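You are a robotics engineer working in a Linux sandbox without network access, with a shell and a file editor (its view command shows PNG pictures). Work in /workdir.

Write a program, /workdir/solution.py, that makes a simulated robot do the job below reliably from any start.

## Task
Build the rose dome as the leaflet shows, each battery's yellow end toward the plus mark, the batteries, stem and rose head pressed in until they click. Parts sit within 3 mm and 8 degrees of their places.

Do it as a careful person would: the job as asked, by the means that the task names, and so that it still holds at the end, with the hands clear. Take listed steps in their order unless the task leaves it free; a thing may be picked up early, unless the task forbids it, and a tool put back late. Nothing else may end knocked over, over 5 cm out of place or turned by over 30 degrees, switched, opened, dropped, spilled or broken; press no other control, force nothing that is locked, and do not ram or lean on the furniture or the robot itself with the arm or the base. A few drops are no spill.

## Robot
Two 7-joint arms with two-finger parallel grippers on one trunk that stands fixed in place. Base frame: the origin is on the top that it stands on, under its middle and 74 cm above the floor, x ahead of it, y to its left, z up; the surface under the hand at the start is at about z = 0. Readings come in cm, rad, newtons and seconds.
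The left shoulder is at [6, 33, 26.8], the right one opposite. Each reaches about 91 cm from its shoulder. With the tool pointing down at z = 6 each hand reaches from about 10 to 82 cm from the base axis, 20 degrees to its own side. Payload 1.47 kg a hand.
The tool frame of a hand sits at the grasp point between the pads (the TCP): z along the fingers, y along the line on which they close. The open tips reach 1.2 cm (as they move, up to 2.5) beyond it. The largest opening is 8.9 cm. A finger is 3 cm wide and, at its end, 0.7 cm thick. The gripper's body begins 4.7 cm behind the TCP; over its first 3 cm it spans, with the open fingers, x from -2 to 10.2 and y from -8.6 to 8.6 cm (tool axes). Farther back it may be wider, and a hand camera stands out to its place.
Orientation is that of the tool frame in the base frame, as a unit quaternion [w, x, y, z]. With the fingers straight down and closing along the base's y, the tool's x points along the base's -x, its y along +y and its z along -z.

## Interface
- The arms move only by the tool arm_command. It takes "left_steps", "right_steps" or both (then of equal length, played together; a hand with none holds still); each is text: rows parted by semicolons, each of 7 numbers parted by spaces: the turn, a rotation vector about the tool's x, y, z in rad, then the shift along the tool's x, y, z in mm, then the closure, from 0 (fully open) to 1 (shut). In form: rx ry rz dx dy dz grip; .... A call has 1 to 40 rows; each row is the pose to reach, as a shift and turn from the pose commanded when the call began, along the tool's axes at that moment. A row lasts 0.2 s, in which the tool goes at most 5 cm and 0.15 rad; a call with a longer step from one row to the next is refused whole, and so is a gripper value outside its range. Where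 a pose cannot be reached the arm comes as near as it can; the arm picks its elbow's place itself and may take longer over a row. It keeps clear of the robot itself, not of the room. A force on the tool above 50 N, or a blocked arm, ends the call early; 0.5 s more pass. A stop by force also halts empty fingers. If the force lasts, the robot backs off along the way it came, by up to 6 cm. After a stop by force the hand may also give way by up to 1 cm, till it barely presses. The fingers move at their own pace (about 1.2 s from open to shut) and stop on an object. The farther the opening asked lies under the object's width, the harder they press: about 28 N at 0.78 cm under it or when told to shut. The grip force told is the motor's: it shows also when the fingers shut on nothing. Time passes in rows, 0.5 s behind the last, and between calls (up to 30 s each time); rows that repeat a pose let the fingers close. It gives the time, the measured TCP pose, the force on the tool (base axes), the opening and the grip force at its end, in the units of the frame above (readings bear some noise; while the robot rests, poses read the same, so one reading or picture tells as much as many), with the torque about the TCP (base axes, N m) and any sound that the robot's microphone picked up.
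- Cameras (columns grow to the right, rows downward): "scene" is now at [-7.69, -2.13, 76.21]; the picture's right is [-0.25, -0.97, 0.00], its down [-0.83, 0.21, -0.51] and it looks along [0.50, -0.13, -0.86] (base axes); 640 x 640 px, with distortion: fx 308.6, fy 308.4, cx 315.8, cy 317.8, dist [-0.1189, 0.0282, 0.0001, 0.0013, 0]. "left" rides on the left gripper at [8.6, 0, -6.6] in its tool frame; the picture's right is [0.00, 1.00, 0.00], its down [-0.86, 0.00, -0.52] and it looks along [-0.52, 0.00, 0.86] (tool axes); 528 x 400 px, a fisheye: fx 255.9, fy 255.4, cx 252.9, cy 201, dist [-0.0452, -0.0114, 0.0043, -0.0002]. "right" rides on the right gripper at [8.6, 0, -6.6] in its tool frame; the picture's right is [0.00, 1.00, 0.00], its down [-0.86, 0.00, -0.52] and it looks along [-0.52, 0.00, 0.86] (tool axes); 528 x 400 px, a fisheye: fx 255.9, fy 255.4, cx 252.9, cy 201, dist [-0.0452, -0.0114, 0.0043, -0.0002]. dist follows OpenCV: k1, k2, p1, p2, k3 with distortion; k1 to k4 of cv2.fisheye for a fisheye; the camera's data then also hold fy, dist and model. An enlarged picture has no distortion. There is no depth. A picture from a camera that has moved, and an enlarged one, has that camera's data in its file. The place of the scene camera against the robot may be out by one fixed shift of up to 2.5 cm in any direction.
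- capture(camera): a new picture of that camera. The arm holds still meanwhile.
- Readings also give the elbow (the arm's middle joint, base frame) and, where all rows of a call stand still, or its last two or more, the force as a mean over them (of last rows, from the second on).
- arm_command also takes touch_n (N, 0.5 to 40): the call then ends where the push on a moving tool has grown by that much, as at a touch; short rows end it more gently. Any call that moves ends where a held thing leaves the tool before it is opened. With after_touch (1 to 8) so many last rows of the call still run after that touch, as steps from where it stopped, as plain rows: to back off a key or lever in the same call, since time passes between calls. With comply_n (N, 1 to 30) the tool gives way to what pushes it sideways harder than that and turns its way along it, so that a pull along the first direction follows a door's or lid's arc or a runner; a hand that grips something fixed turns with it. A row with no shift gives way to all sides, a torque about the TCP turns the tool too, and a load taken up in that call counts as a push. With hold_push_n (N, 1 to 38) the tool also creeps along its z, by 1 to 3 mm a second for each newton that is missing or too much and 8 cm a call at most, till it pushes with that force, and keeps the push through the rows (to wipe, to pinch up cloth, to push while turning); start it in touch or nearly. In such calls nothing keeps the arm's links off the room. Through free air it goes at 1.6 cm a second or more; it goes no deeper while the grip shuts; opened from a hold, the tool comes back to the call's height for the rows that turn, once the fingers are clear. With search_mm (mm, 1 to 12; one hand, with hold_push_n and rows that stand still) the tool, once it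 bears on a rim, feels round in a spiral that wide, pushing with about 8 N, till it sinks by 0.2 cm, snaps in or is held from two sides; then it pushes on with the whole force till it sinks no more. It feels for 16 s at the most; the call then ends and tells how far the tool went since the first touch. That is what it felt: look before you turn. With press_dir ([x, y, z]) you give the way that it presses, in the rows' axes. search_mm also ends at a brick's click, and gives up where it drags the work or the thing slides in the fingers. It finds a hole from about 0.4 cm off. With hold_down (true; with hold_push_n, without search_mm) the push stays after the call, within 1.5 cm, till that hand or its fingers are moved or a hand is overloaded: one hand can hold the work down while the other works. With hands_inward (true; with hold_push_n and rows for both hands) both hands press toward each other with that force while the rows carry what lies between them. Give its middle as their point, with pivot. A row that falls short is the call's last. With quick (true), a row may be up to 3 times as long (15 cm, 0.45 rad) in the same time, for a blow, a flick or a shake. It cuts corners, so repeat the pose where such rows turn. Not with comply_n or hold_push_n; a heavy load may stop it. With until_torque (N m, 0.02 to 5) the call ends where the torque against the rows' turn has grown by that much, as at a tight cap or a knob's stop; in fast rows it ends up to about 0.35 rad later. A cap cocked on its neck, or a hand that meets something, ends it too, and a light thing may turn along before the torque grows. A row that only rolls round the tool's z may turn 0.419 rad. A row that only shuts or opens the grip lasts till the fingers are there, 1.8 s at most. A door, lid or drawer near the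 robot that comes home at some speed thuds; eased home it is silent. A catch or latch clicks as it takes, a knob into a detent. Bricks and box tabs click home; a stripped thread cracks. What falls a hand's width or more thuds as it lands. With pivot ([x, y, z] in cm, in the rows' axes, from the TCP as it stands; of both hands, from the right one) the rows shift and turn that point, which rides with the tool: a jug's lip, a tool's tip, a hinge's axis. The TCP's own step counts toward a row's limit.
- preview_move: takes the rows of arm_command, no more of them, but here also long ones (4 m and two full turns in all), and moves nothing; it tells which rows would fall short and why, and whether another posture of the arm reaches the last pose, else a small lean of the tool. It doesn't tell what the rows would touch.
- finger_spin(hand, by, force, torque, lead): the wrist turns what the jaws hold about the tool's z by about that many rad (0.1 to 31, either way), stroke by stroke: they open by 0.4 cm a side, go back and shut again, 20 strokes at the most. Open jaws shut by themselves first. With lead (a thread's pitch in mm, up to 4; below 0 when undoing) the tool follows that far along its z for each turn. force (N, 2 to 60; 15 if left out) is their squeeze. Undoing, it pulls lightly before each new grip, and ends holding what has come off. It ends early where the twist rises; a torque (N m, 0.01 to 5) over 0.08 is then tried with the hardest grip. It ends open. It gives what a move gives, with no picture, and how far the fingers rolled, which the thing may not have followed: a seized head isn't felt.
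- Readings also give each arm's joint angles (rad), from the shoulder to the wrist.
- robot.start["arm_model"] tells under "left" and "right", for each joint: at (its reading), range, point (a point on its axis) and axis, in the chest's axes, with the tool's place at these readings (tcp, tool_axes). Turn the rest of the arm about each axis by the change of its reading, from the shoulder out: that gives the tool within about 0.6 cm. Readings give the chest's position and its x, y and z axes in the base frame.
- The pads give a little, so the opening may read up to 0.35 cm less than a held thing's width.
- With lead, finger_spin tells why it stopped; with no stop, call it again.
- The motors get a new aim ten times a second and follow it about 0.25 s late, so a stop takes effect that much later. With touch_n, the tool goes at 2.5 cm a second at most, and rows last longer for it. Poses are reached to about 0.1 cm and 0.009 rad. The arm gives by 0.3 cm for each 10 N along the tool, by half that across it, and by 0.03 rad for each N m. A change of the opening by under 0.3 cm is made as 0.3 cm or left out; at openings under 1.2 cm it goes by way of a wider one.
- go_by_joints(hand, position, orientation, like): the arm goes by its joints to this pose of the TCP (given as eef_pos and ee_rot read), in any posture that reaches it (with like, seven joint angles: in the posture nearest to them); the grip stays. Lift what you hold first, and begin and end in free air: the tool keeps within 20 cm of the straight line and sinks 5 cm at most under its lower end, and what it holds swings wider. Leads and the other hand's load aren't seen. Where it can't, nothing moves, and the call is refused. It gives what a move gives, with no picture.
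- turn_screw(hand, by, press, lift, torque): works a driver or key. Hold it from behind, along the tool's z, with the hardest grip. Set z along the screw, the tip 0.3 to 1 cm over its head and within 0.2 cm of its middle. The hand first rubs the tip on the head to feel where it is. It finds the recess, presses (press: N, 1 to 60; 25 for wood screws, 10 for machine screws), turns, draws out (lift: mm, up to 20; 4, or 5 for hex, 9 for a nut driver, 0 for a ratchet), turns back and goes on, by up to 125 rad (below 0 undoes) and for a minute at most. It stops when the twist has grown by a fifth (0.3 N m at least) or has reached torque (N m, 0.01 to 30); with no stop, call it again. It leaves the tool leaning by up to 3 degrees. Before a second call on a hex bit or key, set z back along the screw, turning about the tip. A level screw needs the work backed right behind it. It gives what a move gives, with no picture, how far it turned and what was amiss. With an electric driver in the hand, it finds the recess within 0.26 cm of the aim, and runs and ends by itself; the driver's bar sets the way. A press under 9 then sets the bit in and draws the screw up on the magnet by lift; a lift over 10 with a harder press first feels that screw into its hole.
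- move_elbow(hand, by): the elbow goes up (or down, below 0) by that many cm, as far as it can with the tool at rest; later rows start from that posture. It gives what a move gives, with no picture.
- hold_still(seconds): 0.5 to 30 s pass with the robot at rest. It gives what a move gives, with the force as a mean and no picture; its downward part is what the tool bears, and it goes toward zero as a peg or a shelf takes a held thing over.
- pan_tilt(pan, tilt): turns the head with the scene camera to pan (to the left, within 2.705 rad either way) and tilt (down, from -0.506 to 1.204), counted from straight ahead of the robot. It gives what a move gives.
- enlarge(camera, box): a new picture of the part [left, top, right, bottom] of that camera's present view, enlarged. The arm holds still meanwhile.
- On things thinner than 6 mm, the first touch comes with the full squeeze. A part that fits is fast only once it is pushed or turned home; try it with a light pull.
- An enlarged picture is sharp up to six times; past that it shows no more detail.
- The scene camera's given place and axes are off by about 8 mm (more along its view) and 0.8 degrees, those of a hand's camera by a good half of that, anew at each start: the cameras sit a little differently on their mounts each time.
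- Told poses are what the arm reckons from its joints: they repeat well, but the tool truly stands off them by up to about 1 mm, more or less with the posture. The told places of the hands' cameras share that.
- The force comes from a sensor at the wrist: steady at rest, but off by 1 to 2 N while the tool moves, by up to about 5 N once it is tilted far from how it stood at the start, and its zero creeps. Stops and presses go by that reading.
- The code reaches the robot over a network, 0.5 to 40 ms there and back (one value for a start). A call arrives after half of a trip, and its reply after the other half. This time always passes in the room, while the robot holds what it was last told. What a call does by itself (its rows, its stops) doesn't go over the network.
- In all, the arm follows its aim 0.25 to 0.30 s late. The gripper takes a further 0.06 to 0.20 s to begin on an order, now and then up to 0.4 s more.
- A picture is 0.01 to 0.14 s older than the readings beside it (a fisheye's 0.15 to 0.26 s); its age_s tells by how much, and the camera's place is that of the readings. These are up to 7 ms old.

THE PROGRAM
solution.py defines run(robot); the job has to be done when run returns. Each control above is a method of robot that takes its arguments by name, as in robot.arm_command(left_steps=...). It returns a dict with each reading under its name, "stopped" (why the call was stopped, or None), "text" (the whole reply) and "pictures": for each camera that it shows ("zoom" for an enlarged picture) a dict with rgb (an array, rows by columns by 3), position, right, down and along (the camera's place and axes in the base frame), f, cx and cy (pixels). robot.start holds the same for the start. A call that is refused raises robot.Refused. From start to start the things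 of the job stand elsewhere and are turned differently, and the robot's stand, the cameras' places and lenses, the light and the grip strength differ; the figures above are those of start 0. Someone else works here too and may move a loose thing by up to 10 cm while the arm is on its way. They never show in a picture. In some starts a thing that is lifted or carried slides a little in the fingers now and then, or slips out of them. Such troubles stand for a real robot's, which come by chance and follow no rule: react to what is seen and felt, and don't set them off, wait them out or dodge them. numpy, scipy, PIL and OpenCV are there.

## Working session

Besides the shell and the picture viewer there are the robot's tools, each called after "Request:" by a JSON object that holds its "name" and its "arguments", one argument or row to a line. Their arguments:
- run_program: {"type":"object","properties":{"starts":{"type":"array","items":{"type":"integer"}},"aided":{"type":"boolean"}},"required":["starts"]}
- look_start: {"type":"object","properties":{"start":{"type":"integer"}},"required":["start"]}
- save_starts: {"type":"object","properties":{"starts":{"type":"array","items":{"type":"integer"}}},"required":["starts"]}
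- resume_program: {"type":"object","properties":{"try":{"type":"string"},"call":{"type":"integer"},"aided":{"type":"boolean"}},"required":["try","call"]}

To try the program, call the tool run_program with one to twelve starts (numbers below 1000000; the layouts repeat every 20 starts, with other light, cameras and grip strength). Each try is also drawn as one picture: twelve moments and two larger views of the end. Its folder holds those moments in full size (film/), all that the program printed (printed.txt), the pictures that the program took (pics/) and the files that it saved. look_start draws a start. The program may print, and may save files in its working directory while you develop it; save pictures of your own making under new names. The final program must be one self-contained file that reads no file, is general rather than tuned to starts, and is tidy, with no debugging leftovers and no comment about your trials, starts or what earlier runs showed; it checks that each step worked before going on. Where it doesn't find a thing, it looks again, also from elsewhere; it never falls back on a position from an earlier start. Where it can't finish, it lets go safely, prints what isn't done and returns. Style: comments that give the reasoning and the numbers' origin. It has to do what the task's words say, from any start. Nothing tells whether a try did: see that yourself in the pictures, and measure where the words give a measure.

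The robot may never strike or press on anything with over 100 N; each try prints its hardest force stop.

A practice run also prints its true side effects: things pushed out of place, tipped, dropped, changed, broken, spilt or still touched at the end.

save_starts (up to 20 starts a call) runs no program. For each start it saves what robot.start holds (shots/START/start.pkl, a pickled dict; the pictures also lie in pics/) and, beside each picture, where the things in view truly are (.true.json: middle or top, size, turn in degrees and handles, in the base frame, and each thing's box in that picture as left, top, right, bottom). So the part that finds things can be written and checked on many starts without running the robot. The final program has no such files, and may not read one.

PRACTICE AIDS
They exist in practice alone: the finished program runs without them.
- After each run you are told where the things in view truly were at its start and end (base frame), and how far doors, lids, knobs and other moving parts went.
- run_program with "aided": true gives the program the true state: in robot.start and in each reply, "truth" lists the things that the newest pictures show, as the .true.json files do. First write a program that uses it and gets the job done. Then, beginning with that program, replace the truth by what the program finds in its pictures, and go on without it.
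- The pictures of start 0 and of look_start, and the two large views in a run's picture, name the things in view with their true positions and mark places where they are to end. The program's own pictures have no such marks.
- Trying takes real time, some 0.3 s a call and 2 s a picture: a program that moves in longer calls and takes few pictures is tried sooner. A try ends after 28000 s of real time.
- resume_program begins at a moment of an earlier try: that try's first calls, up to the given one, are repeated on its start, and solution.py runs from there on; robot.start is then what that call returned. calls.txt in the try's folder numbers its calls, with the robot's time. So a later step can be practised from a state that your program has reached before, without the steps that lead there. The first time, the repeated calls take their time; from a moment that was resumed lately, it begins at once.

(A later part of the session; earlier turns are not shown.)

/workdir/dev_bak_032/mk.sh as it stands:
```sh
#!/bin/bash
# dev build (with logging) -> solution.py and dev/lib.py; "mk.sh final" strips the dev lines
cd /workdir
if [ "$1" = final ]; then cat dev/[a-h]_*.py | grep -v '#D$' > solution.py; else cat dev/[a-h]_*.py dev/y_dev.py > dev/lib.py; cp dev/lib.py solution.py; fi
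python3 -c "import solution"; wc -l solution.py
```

View /tmp/m.png

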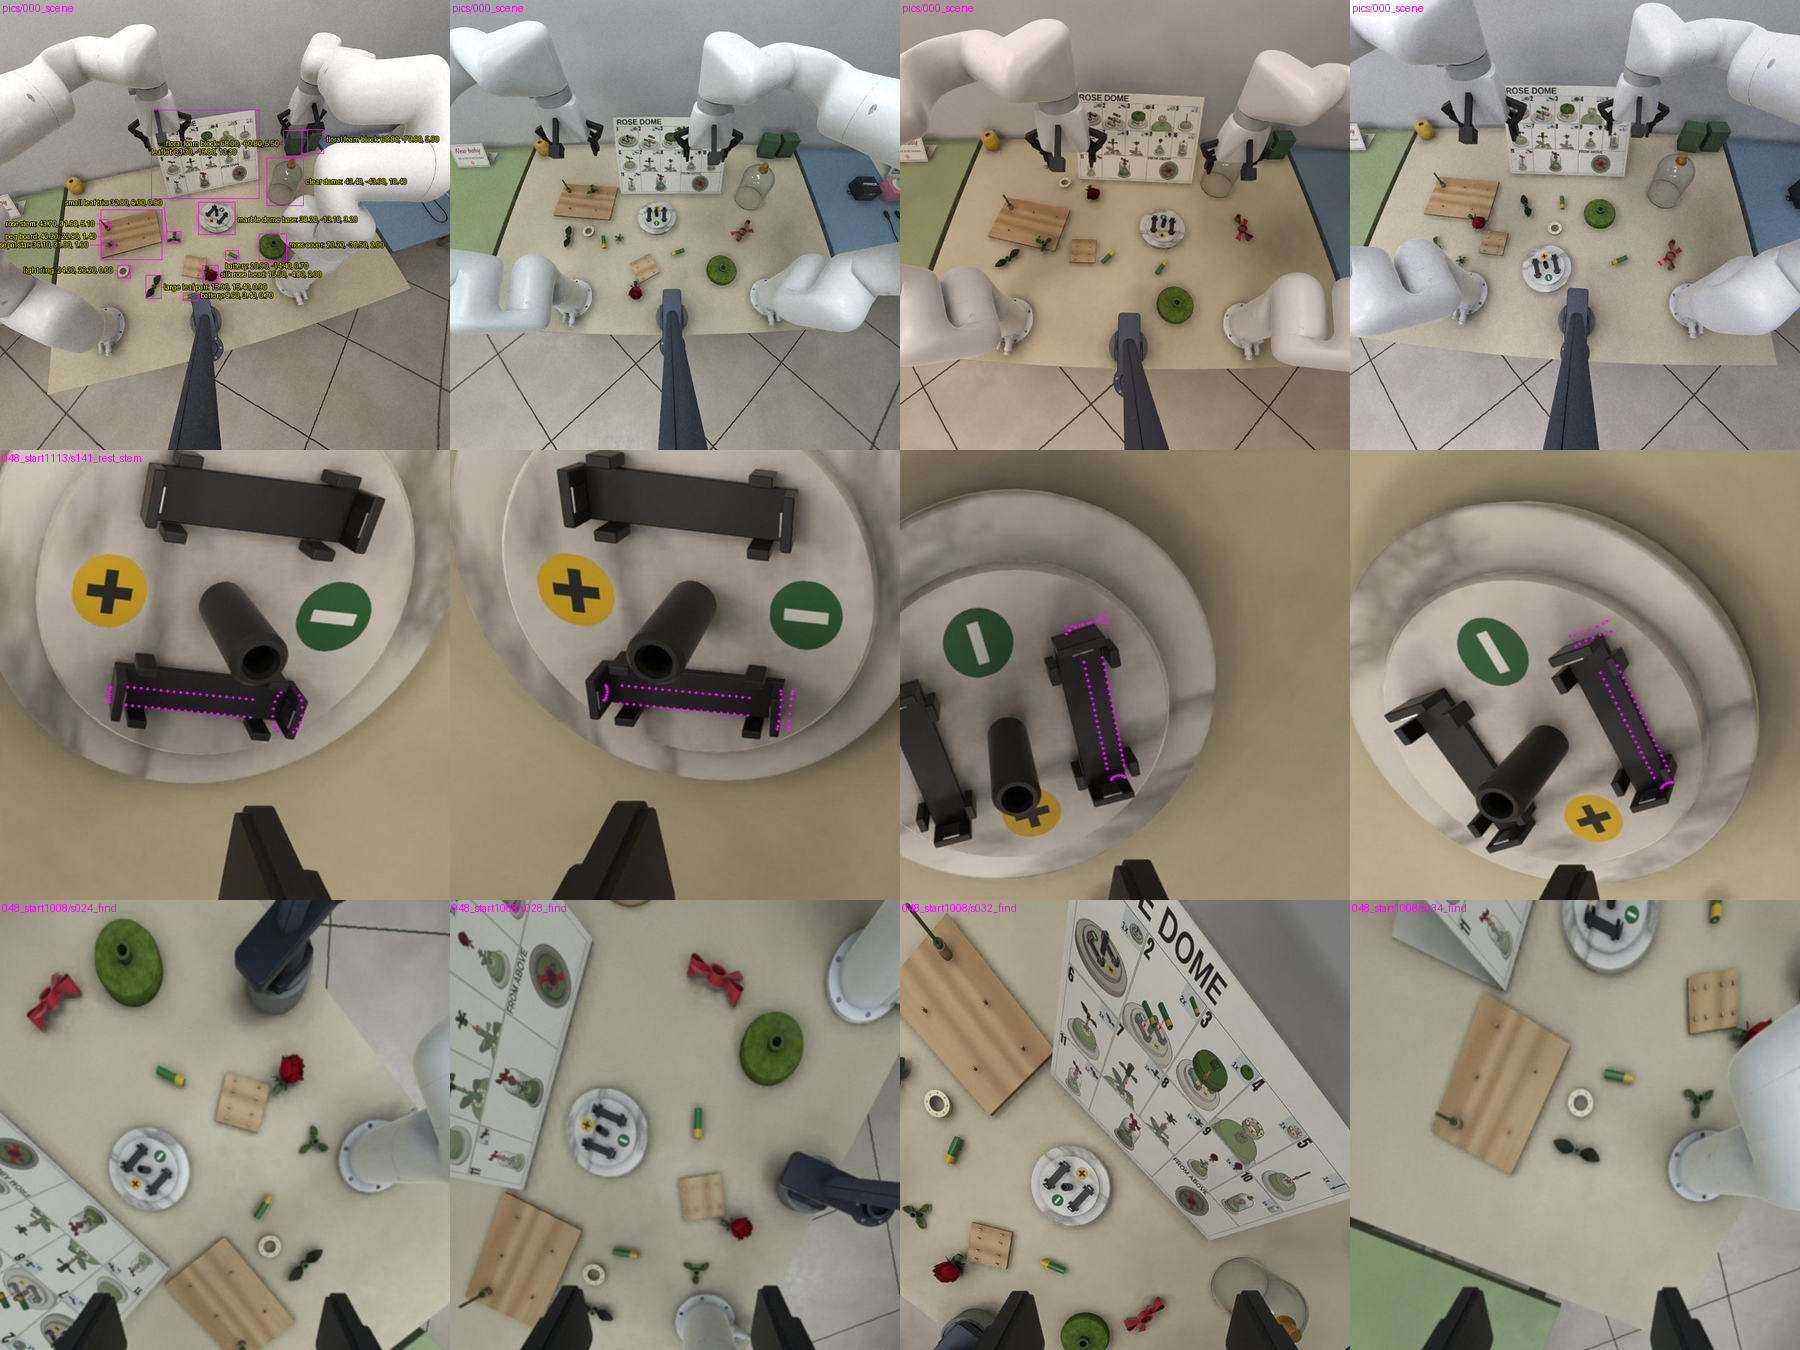

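```bash
cd /workdir; ls; wc -l dev/*.py; cat dev/mk.sh
```

```text
dev
dev_bak_032
dev_bak_036
dev_bak_042
dev_bak_047
pics
runs
shots
solution.py
start0
sv
   128 dev/a_geom.py
   426 dev/b_arm.py
   309 dev/c_cam.py
    30 dev/cal0.py
   197 dev/d_parts.py
    23 dev/dims.py
    17 dev/dims2.py
   448 dev/e_things.py
     4 dev/ed.py
   137 dev/f_table.py
    63 dev/fake.py
   232 dev/g_cell.py
   500 dev/h_job.py
    15 dev/held_test.py
    48 dev/leaf0.py
  2470 dev/lib.py
    63 dev/lib0.py
    12 dev/mont.py
    12 dev/mosaic.py
     4 dev/resume.py
    38 dev/rose0.py
    36 dev/scan0.py
    22 dev/scan1.py
    26 dev/sum.py
   944 dev/survey_prog.py
     7 dev/truth.py
   175 dev/x_exp.py
  1392 dev/xlib.py
    95 dev/y_dev.py
  7873 total
#!/bin/bash
# dev build (with logging) -> solution.py and dev/lib.py; "mk.sh final" strips the dev lines (#D); #F lines are final-only
cd /workdir
if [ "$1" = final ]; then cat dev/[a-h]_*.py | grep -v '#D$' | sed 's/   #F$//' > solution.py; else cat dev/[a-h]_*.py dev/y_dev.py | grep -v '#F$' > dev/lib.py; cp dev/lib.py solution.py; fi
python3 -c "import solution"; wc -l solution.py
```

```bash
cd /workdir; cat dev/f_table.py dev/g_cell.py
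```

```text
# ---------------------------------------------------------------- what is known of the table

# The top, the wall behind it, and the mast of the scene camera: foot, neck, bar and leaning post.
ROOM = [lambda points: points[..., 2], lambda points: 76 - points[..., 0],
        cylinder([0, 0], 5, 4.5), cylinder([0, 0], 3.5, 8), block(Pose([-1, 0, 8.7]), np.array([7, 1.8, 1.2])),
        block(Pose([-9.5, 0, 45], rot(-0.26 * Y)), np.array([1.2, 1, 37]))]
FEET = np.array([[6, 33], [6, -33], [0, 0]])   # of the arms and of the mast


def unseen(points):
    """While the tall things are not found, they may be anywhere but right at the arms' feet."""
    at_foot = length(points[..., None, :2] - FEET[:2]).min(-1) < 15
    return np.where(at_foot, 50.0, points[..., 2] - LEAFLET_TOP - 0.5)


class Table:
    """The things and where they were last seen."""

    def __init__(self):
        self.leaflet, self.boards, self.base, self.parts = Leaflet(), make_boards(), Base(), make_parts()
        self.cover, self.ring, self.stem = self.parts[2:5]
        self.rose, self.dome = self.parts[8:10]
        # Plain shapes are looked for last, when the others have claimed their places.
        self.things = [self.leaflet, *self.boards, self.base] + [self.parts[i] for i in (2, 8, 9, 10, 0, 1, 5, 6, 3, 7, 4)]
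        self.blind = True     # a tall thing may stand anywhere
        self.base_yaw = 0.0   # kept for when the cover hides the marks that show it

    def built(self):
        return [self.base] + [part for part in self.parts if part.seat is not None]

    def obstacles(self, ignore=()):
        return ROOM + [unseen] * self.blind + [distance for thing in self.things for distance in
                                               (thing.obstacles() if thing.pose and thing not in ignore else [])]

    def record(self, thing, pose):
        """Note a thing's pose; what is built into the base goes with the base."""
        thing.pose = pose
        if pose:
            thing.last_place = thing.place
        if thing is self.base:
            self.base_yaw = pose.yaw if pose else self.base_yaw
            for part in self.built()[1:]:
                part.pose = pose and pose * part.seat
        board = self.boards[0]
        if thing is self.stem and pose and board.pose and board.pose.inverse()(pose.p)[0] > 0:
            board.pose = board.pose * upright([0, 0, 0], np.pi)   # the stem tells its ends apart

    def on_base(self, thing):
        return bool(self.base.pose and length((thing.place - self.base.place)[:2]) < 4)

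    def floor(self, p):
        """The height of what a thing at p stands on."""
        tops = [board.half[2] for board in self.boards
                if board.pose and (np.abs(board.pose.inverse()(p))[:2] < board.half[:2]).all()]
        if self.base.pose:
            out = length((p - self.base.place)[:2])
            tops += [top for radius, top in ((PLINTH_R, PLINTH_TOP), (5.3, DECK + 2.4 * bool(self.cover.seat))) if out < radius]
        return max(tops, default=0.0)

    def plausible(self, thing, p, view):
        """Not so out of reach, where it was looked for in vain, or with the leaflet in the way: it shows the parts too."""
        if not -5 < p[0] < 75.5 or length(p[:2] - FEET).min() < 7:
            return False
        if sum(length((p - miss)[:2]) < 1.5 for miss in thing.misses) > 1:
            return False
        if thing is self.leaflet:
            return p[0] > 35 and abs(p[1]) < 35
        way = p + np.linspace(0.02, 1, 40)[:, None] * (view.camera.p - p)
        return not self.leaflet.pose or self.leaflet.obstacles()[0](way).min() > -0.3

    def vacant(self, thing, p):
        return not any(other is not thing and other.pose and other.seat is None and other.core and thing.core
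                       and length((other.place - p)[:2]) < other.core + thing.core - 0.5
                       for other in self.things)

    def strays(self, part, view):
        """The places of patches of the part's colour that no other part explains."""
        tint = view.shades @ part.tint
        marked = np.uint8(ndimage.binary_opening(tint - np.median(tint) > 0.3))
        for other in self.parts:
            if other is not part and other.pose and not other.clear and (other.tint is part.tint or other is self.rose):
                for *middle, radius in other.spheres(other.pose):
                    at = view.pixels(np.array(middle))
                    cv2.circle(marked, (int(at[0]), int(at[1])), int((radius + 0.8) * view.scale(middle)), 0, -1)
        _, _, stats, middles = cv2.connectedComponentsWithStats(cv2.dilate(marked, np.ones((3, 3))))
        # Lying on edge it shows about a tenth of the disc that it would fill.
        disc, places = np.pi * (part.solid[:, 3] + length(part.solid[:, :3] - part.solid[:, :3].mean(0))).max() ** 2, []
        for area, ray in zip(stats[1:, cv2.CC_STAT_AREA], view.rays(middles[1:])):
            place = view.camera.p
            for height in (1.0, None):
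                place = view.camera.p + ray * ((height or self.floor(place) + 1) - view.camera.p[2]) / ray[2]
            if 0.04 < area / view.scale(place) ** 2 / disc < 1.5 and view.shows(place) and self.plausible(part, place, view):
                places.append(place)
        return places

    def looks(self, thing):
        """The thing as it shows from above at this stage of the build."""
        if thing is self.base and self.cover.seat:
            return self.base.domed if self.dome.seat else self.base.covered
        return thing

    def spot(self, thing, views, near=None, radius=34.0, strict=1.0):
        """Scan the views for a thing, near a place or under each camera; records it if it is seen."""
        shown = self.looks(thing)
        plan = turned(Pose(thing.raised * UP), shown.plan)
        hits = [(score, pose, view) for view in views
                for pose, score in scan(view, plan, shown.yaws(), view.camera.p if near is None else near, radius, shown.pitch)
                if score > 0.6 * shown.sure and self.plausible(thing, pose.p, view) and self.vacant(thing, pose.p)]

        def merit(hit):
            """A second view that agrees settles close calls."""
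            same = [score for score, pose, view in hits if view is not hit[2] and length(pose.p - hit[1].p) < 2.5]
            return hit[0] + 0.15 * max(same, default=0)
        sure = [hit for hit in hits if hit[0] >= strict * shown.sure]
        if not sure:
            return False
        _, pose, view = max(sure, key=merit)
        # On a board, it is nearer to the camera along the same line of sight.
        higher = max(0, self.floor(pose.p) - thing.raised) if thing.core and thing is not self.base else 0
        sight = view.camera.p - pose.p - plan[:, 2].mean() * UP
        pose = pose.shifted(higher * sight / sight[2] + thing.raised * UP)
        self.record(thing, thing.from_scan(pose, view) if shown is thing else upright(pose.p, self.base_yaw))
        return True

    def refresh(self, view, things):
        """Bring up to date those things that the view should show; gives what is no longer to be seen."""
        missing = []
        for thing in things:
            if thing.pose and not thing.askew and (thing is self.base or self.vacant(thing, thing.place)):
                place = thing.place
                if view.shows(upright(at_height(place, thing.raised), thing.pose.yaw)(self.looks(thing).plan[:, :3])).mean() > 0.85:
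                    # Someone may have moved it by up to 10 cm; if not, a fainter trace in its place will do.
                    if not any(self.spot(thing, [view], place, *how) for how in ((2.5,), (13,), (1.5, 0.65))):
                        missing.append(thing)
                    elif length((thing.place - place)[:2]) > 1.5: log("MOVED", thing.name, place, thing.place)   #D
        return missing

# ---------------------------------------------------------------- looking round

SEEN = 0.3   # the share of an outline that has to be found for a thing to count as there
# From 55 cm up, seven pictures cover the top within the arms' reach: (hand, x, y).
SURVEY = [(0, 52, 36), (0, 26, 44), (0, 22, 8), (1, 46, -2), (1, 44, -36), (1, 24, -48), (1, 16, -14)]
# Views of the base that tell a camera's shift from its turn: (bearing, lean, distance, to the side).
CALIBRATION = [(-2, 0, 24, 0), (-1, -0.37, 22, 9), (0, 0, 30, -11), (0, 0.24, 20, 0), (1, -0.28, 26, -9), (2, 0, 22, 9)]
# Pairs of moves of the tool that give two views some 8 cm apart, with their costs; rolling needs the least room.
SIGHTS = [(Pose(a * Y), Pose(b * Y), cost)
          for a, b, cost in ((-4.5, 4.5, 0), (4.5, -4.5, 0), (7, 0, 1.5), (-7, 0, 1.5), (-2.5, 2.5, 3))]
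SIGHTS.append((Pose(R=rot(-0.4 * UP)), Pose(R=rot(0.4 * UP)), 4))


class Cell(Table):
    """The two arms at the table, and how they look at it."""

    def __init__(self, robot):
        super().__init__()
        self.robot, self.last, self.clicks = robot, robot.start, 0
        self.calibrated = False
        self.hands = [Hand(self, "left"), Hand(self, "right")]

    def note(self, reply):
        """Take in the robot's reply; it may tell of a click, or that a part has slipped out."""
        self.last = reply
        self.clicks += "snap" in str(reply.get("heard"))
        if reply.get("heard"): log("HEARD", reply["heard"])   #D
        for hand in self.hands:
            if hand.part and ("left the tool" in str(reply["stopped"]) or not hand.grips(hand.part)):
                log("SLIP", hand.part.name, hand.pose(hand.held.p), hand.gap, hand.reading("finger_force"), reply["stopped"])   #D
                part, hand.part, hand.aim = hand.part, None, hand.pose
                part.last_place = hand.pose((hand.held * Pose(part.middle)).p)
                raise Lost(part, "has slipped out of the fingers")

    def park(self, hand):
        """Out to its own side and high up, where it is in nobody's way."""
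        place = np.array([-4, 74 * np.sign(hand.chain.shoulder[1]), 38])
        if length(hand.pose.p - place) > 5 and hand.go([[Pose(place, pointing_down(side))] for side in ROUND]) is None:
            raise Trouble(f"the {hand.name} arm finds no way to the side")

    def overhead(self, hand, point, height=42.0):
        """Bring the camera over point, and the hand higher than any loose thing. False if it can't."""
        self.park(hand.other)
        R = pointing_down(0, -0.3)   # so the point lies clear of the fingers in the picture
        point = at_height(point, 0)
        tool = hand.vantage(Pose(point + height * UP - R @ hand.camera.p, R), point + beads(6, 2, 0, 12)[:, :3])
        side = heading(bearing(R[:, 0]))
        spins = [upright(point, turn) * Pose(-point) for turn in ROUND]
        for lower in (0, 4, 9, 15):
            for shifts in ([0], [7, -7], [14, -14]):
                ways = [[spin * tool.shifted(by * side - lower * UP)] for by in shifts for spin in spins]
                if hand.go(ways, need=1.5) is not None:
                    return True
        return False

    def survey_view(self, which, x, y):
        hand, point = self.hands[which], np.array([x, y, 0.0])
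        views = [hand.shot(point, 31)] if self.overhead(hand, point, 55) else []
        if views and hand.mount.p.any(): show("find", views, [])   #D
        return views

    def survey(self):
        """Find all things, and find out how the hands' cameras truly sit."""
        for hand in self.hands:
            hand.follow([Pose(at_height(hand.aim.p, max(hand.aim.p[2], 38)), hand.aim.R)], step=4)
        views = [(self.hands[spot[0]], view) for spot in SURVEY for view in self.survey_view(*spot)]
        for thing in self.things:
            self.spot(thing, [view for _, view in views])
        for thing in (self.leaflet, self.dome, self.base):
            if thing.pose is None:
                self.find(thing)
        self.blind = False
        for hand in self.hands[::-1]:
            self.calibrate(hand)
        self.calibrated = True
        for hand, view in views:
            view.camera = view.told * hand.mount
        for thing in self.things:
            if thing.pose and thing is not self.base:
                near = thing.place
                self.spot(thing, [view for _, view in views if view.shows(near)], near, 4, 0.8)
        log_things(self)   #D

    def find(self, thing):
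        """Look for a thing where it last was, then from all the survey's places and from beside them."""
        log("FIND", thing.name)   #D
        self.record(thing, None)
        self.blind |= thing in (self.dome, self.base)
        near = thing.last_place[:2]
        spots = [(int(near[1] < 0), *near)] + sorted(SURVEY, key=lambda spot: length(spot[1:] - near))
        look = self.pick_out if thing.rests and self.calibrated else self.spot
        if not any(look(thing, self.survey_view(which, x + dx, y + dy))
                   for dx, dy in ((0, 0), (7, -7), (-6, 7)) for which, x, y in spots):
            raise Trouble(f"the {thing.name} is nowhere to be seen")
        self.blind = not all(tall.pose for tall in (self.leaflet, self.dome, self.base))

    def pick_out(self, part, views):
        """Look for a part that may have fallen: the likeliest places in the views are looked at from close by."""
        near = part.last_place
        places = [part.place] if self.spot(part, views) else []
        self.record(part, None)
        part.last_place = near
        places += [place for view in views for place in self.strays(part, view)]
        log("places", np.array(places))   #D
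        return any(self.size_up(part, place) for place in sorted(places, key=lambda place: length((place - near)[:2]))[:3])

    def size_up(self, part, place):
        """See from four sides how the part lies near place, and record that; False if it is not there."""
        place = at_height(place, self.floor(place))
        points, views = place + beads(5, 1, 0, 8)[:, :3], []
        for hand in self.hands[::1 if place[1] > 0 else -1]:
            hand.set_gap(7)
            for side in bearing(place - hand.chain.shoulder) + np.array([1, -1, 0, 2, -2, np.pi]):
                if len(views) < 4:
                    views += self.sight(hand, Pose(place + 9 * UP, pointing_down(side)), points) or []
            if views:
                break
        pose, score = part.gauge_resting(views, place) if views else (None, 0)
        if views: show("rest_" + part.name, views, [(pose, part.outline)])   #D
        if views: log("size up", part.name, pose.p, "tilt %.0f score %.2f" % (np.degrees(pose.tilt), score))   #D
        if score < SEEN:
            part.misses.append(place)
            return False
        self.record(part, pose)
        if isinstance(part, Battery):
            part.pose = part.rolled(pose, self.base.place if self.on_base(part) else None)
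        part.hold_by(part.spare if part.spare and pose.tilt > (0.6 if part is self.stem else 1.9) else part.usual)
        return True

    def glance(self, hand, thing):
        """Look down on a thing and its neighbours before the hand goes among them."""
        place = thing.place
        if not self.overhead(hand, place):
            raise Trouble(f"the {hand.name} hand finds no way over the {thing.name}")
        view = hand.shot(at_height(place, 0), 22)
        # Small things are easily mixed up as long as the cameras are not calibrated.
        missing = self.refresh(view, self.things[1:] if self.calibrated else [self.base, self.dome])
        show(f"glance_{thing.name}", view, [(t.pose, t.outline) for t in self.things if t.pose])   #D
        log("glance", thing.name, hand.name, thing.place, "missing", [t.name for t in missing])   #D
        if self.dome in missing or thing in missing:
            raise Lost(self.dome if self.dome in missing else thing)

    def own_fingers(self, hand):
        """A view of the fingertips, their edges in it, and the tool's pose that goes with the told camera."""
        hand.set_gap(1.5)
        hand.follow([self.backdrop(hand, hand.aim(2 * UP), 2.0)])
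        view, outline = hand.shot(hand.pose(2 * UP), 3.0), tips_outline(hand.gap)
        view.tool = None   # so that the fingers don't count as hiding themselves
        tool = view.told * hand.camera.inverse()
        guesses = [tool.shifted(by * view.camera.axis) for by in np.linspace(-1.8, 1.8, 13)]
        seen, _ = fit([view], outline, search(view, outline, guesses, 1.8, view.camera.axis)[0], [0.5] * 3 + [0.02] * 3)
        *edges, weights = find_edges(view, seen, outline, 0.06)
        show("tips", view, [(seen, outline)])   #D
        return view, (*edges, weights * (weights.mean() > 0.85)), tool

    def calibrate(self, hand):
        """The camera's true mount, from six views of the base; done again if the base was moved meanwhile."""
        for _ in range(3):
            try:
                self.glance(hand, self.base)
            except Lost as lost:
                self.find(lost.thing)
            middle = self.base.pose(3 * UP)
            outward = bearing(middle - hand.chain.shoulder)
            views, poses = [], []
            self.park(hand.other)
            for side, lean, away, aside in CALIBRATION:
                changes = [(turn, back) for turn in (0, 0.3, -0.3, 0.6, -0.6) for back in (0, 6)]
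                ways = []
                for turn, back in changes:
                    R = pointing_down(outward + side + turn, lean)
                    ways.append([Pose(middle + R @ (aside * Y - hand.camera((away + back) * UP)), R)])
                # Things are known to about 2 cm so far.
                if hand.go(ways, [3 * abs(turn) + 0.3 * back for turn, back in changes], need=3.0) is not None:
                    view = hand.shot(middle, 6.5)
                    pose, score = locate([view], base_outline, [self.base.pose], 2.5, [1, 1, 1, 0.05, 0.05, 0.1])
                    if score > 0.5:
                        views.append(view)
                        poses.append(pose)
            self.overhead(hand, middle)
            if len(views) >= 4:
                found = [find_edges(view, pose, base_outline, 0.06) for view, pose in zip(views, poses)]
                hand.camera.p = np.mean([view.tool.inverse()(view.told.p) for view in views], 0)
                tips, edges, tool = self.own_fingers(hand)
                mount, base = calibrate(views + [tips], found + [edges], poses[0], tool)
                m0, _ = calibrate(views + [tips], found + [(*edges[:3], 0 * edges[3])], poses[0], tool)   #D
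                log("tips", hand.name, edges[3].mean().round(2), "free", [round(float(beside(tips, tool, edges, tips.told * m0)[i].mean()), 3) for i in (np.r_[0:8, 16:24], np.r_[8:16], np.r_[24:32])], m0.p)   #D
                misses = [length(view.pixels(pose(DECK * UP)) - view.pixels(base(DECK * UP), view.told * mount))
                          / view.scale(base.p) for view, pose in zip(views, poses)]
                log("mount", hand.name, mount.p, rotvec(mount.R), base.p, np.degrees(base.yaw).round(1), np.array(misses))   #D
                if max(misses) < 0.25:
                    hand.mount = mount
                    return self.record(self.base, base)
        raise Trouble(f"the {hand.name} camera does not get a steady view of the base")

    def sight(self, hand, near, points, then=(), touched=None):
        """Two pictures of points, from either side of the pose near; None if there is no room.

        They are taken in a posture from which the hand can go on through the poses then, so
        that the arm's own errors are the same in looking and in working.
        """
        self.park(hand.other)
        # Leaning more than this, the camera would look level, into the clutter of the room.
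        near = near * Pose(R=rot(max(0, np.arcsin(-near.R[2, 0]) - 0.45) * Y))
        for back in (0, 3, 8, 15):
            start = near.shifted(back * unit(UP - near.axis))
            pairs = [(start * a, start * b) for a, b, _ in SIGHTS]
            pairs = [(hand.vantage(a, points), hand.vantage(b, points)) for a, b in pairs] + pairs
            ways = [[a, a.toward(b, 0.5), b, *(b.toward(pose, 0.5) for pose in then[:1]), *then] for a, b in pairs]
            chosen = hand.go(ways, [cost + plain for plain in (0, 3) for _, _, cost in SIGHTS], touched=touched)
            if chosen is not None:
                views = [hand.shot(points, 1.3)]
                hand.glide(ways[chosen][2])
                return views + [hand.shot(points, 1.3)]
        return None

    def backdrop(self, hand, point, radius):
        """A pose near by in which the camera sees this part of the hand's load against the bare table."""
        tool = hand.aim
        shifts = np.arange(0, 15.1, 2.5)[:, None] * heading(ROUND)[:, None]
        places = (tool.p + shifts).reshape(-1, 3)
        q, ok = hand.chain.solve(places, np.tile(tool.R, (len(places), 1, 1)), np.tile(hand.q, (len(places), 1)))
        ok &= (hand.room(q, hand.gap) > 1.5) & (np.abs(q - hand.q).max(1) < 0.8)
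        eye = tool(hand.camera.p)
        farther = np.linspace(1.2, eye[2] / max(eye[2] - point[2], 2), 12)[:, None]
        cone = np.hstack([eye + farther * (point - eye), farther * radius])
        bare = room_left(cone + np.pad(places - tool.p, ((0, 0), (0, 1)))[:, None], self.obstacles()[2:])
        merit = np.minimum(bare, 0).reshape(len(ROUND), -1) - 0.1 * length(shifts)
        # A place counts only if those on the way to it are free as well.
        merit[:, 1:][~np.minimum.accumulate(ok.reshape(merit.shape)[:, 1:], 1)] = -np.inf
        return Pose(places[merit.argmax()], tool.R)
```

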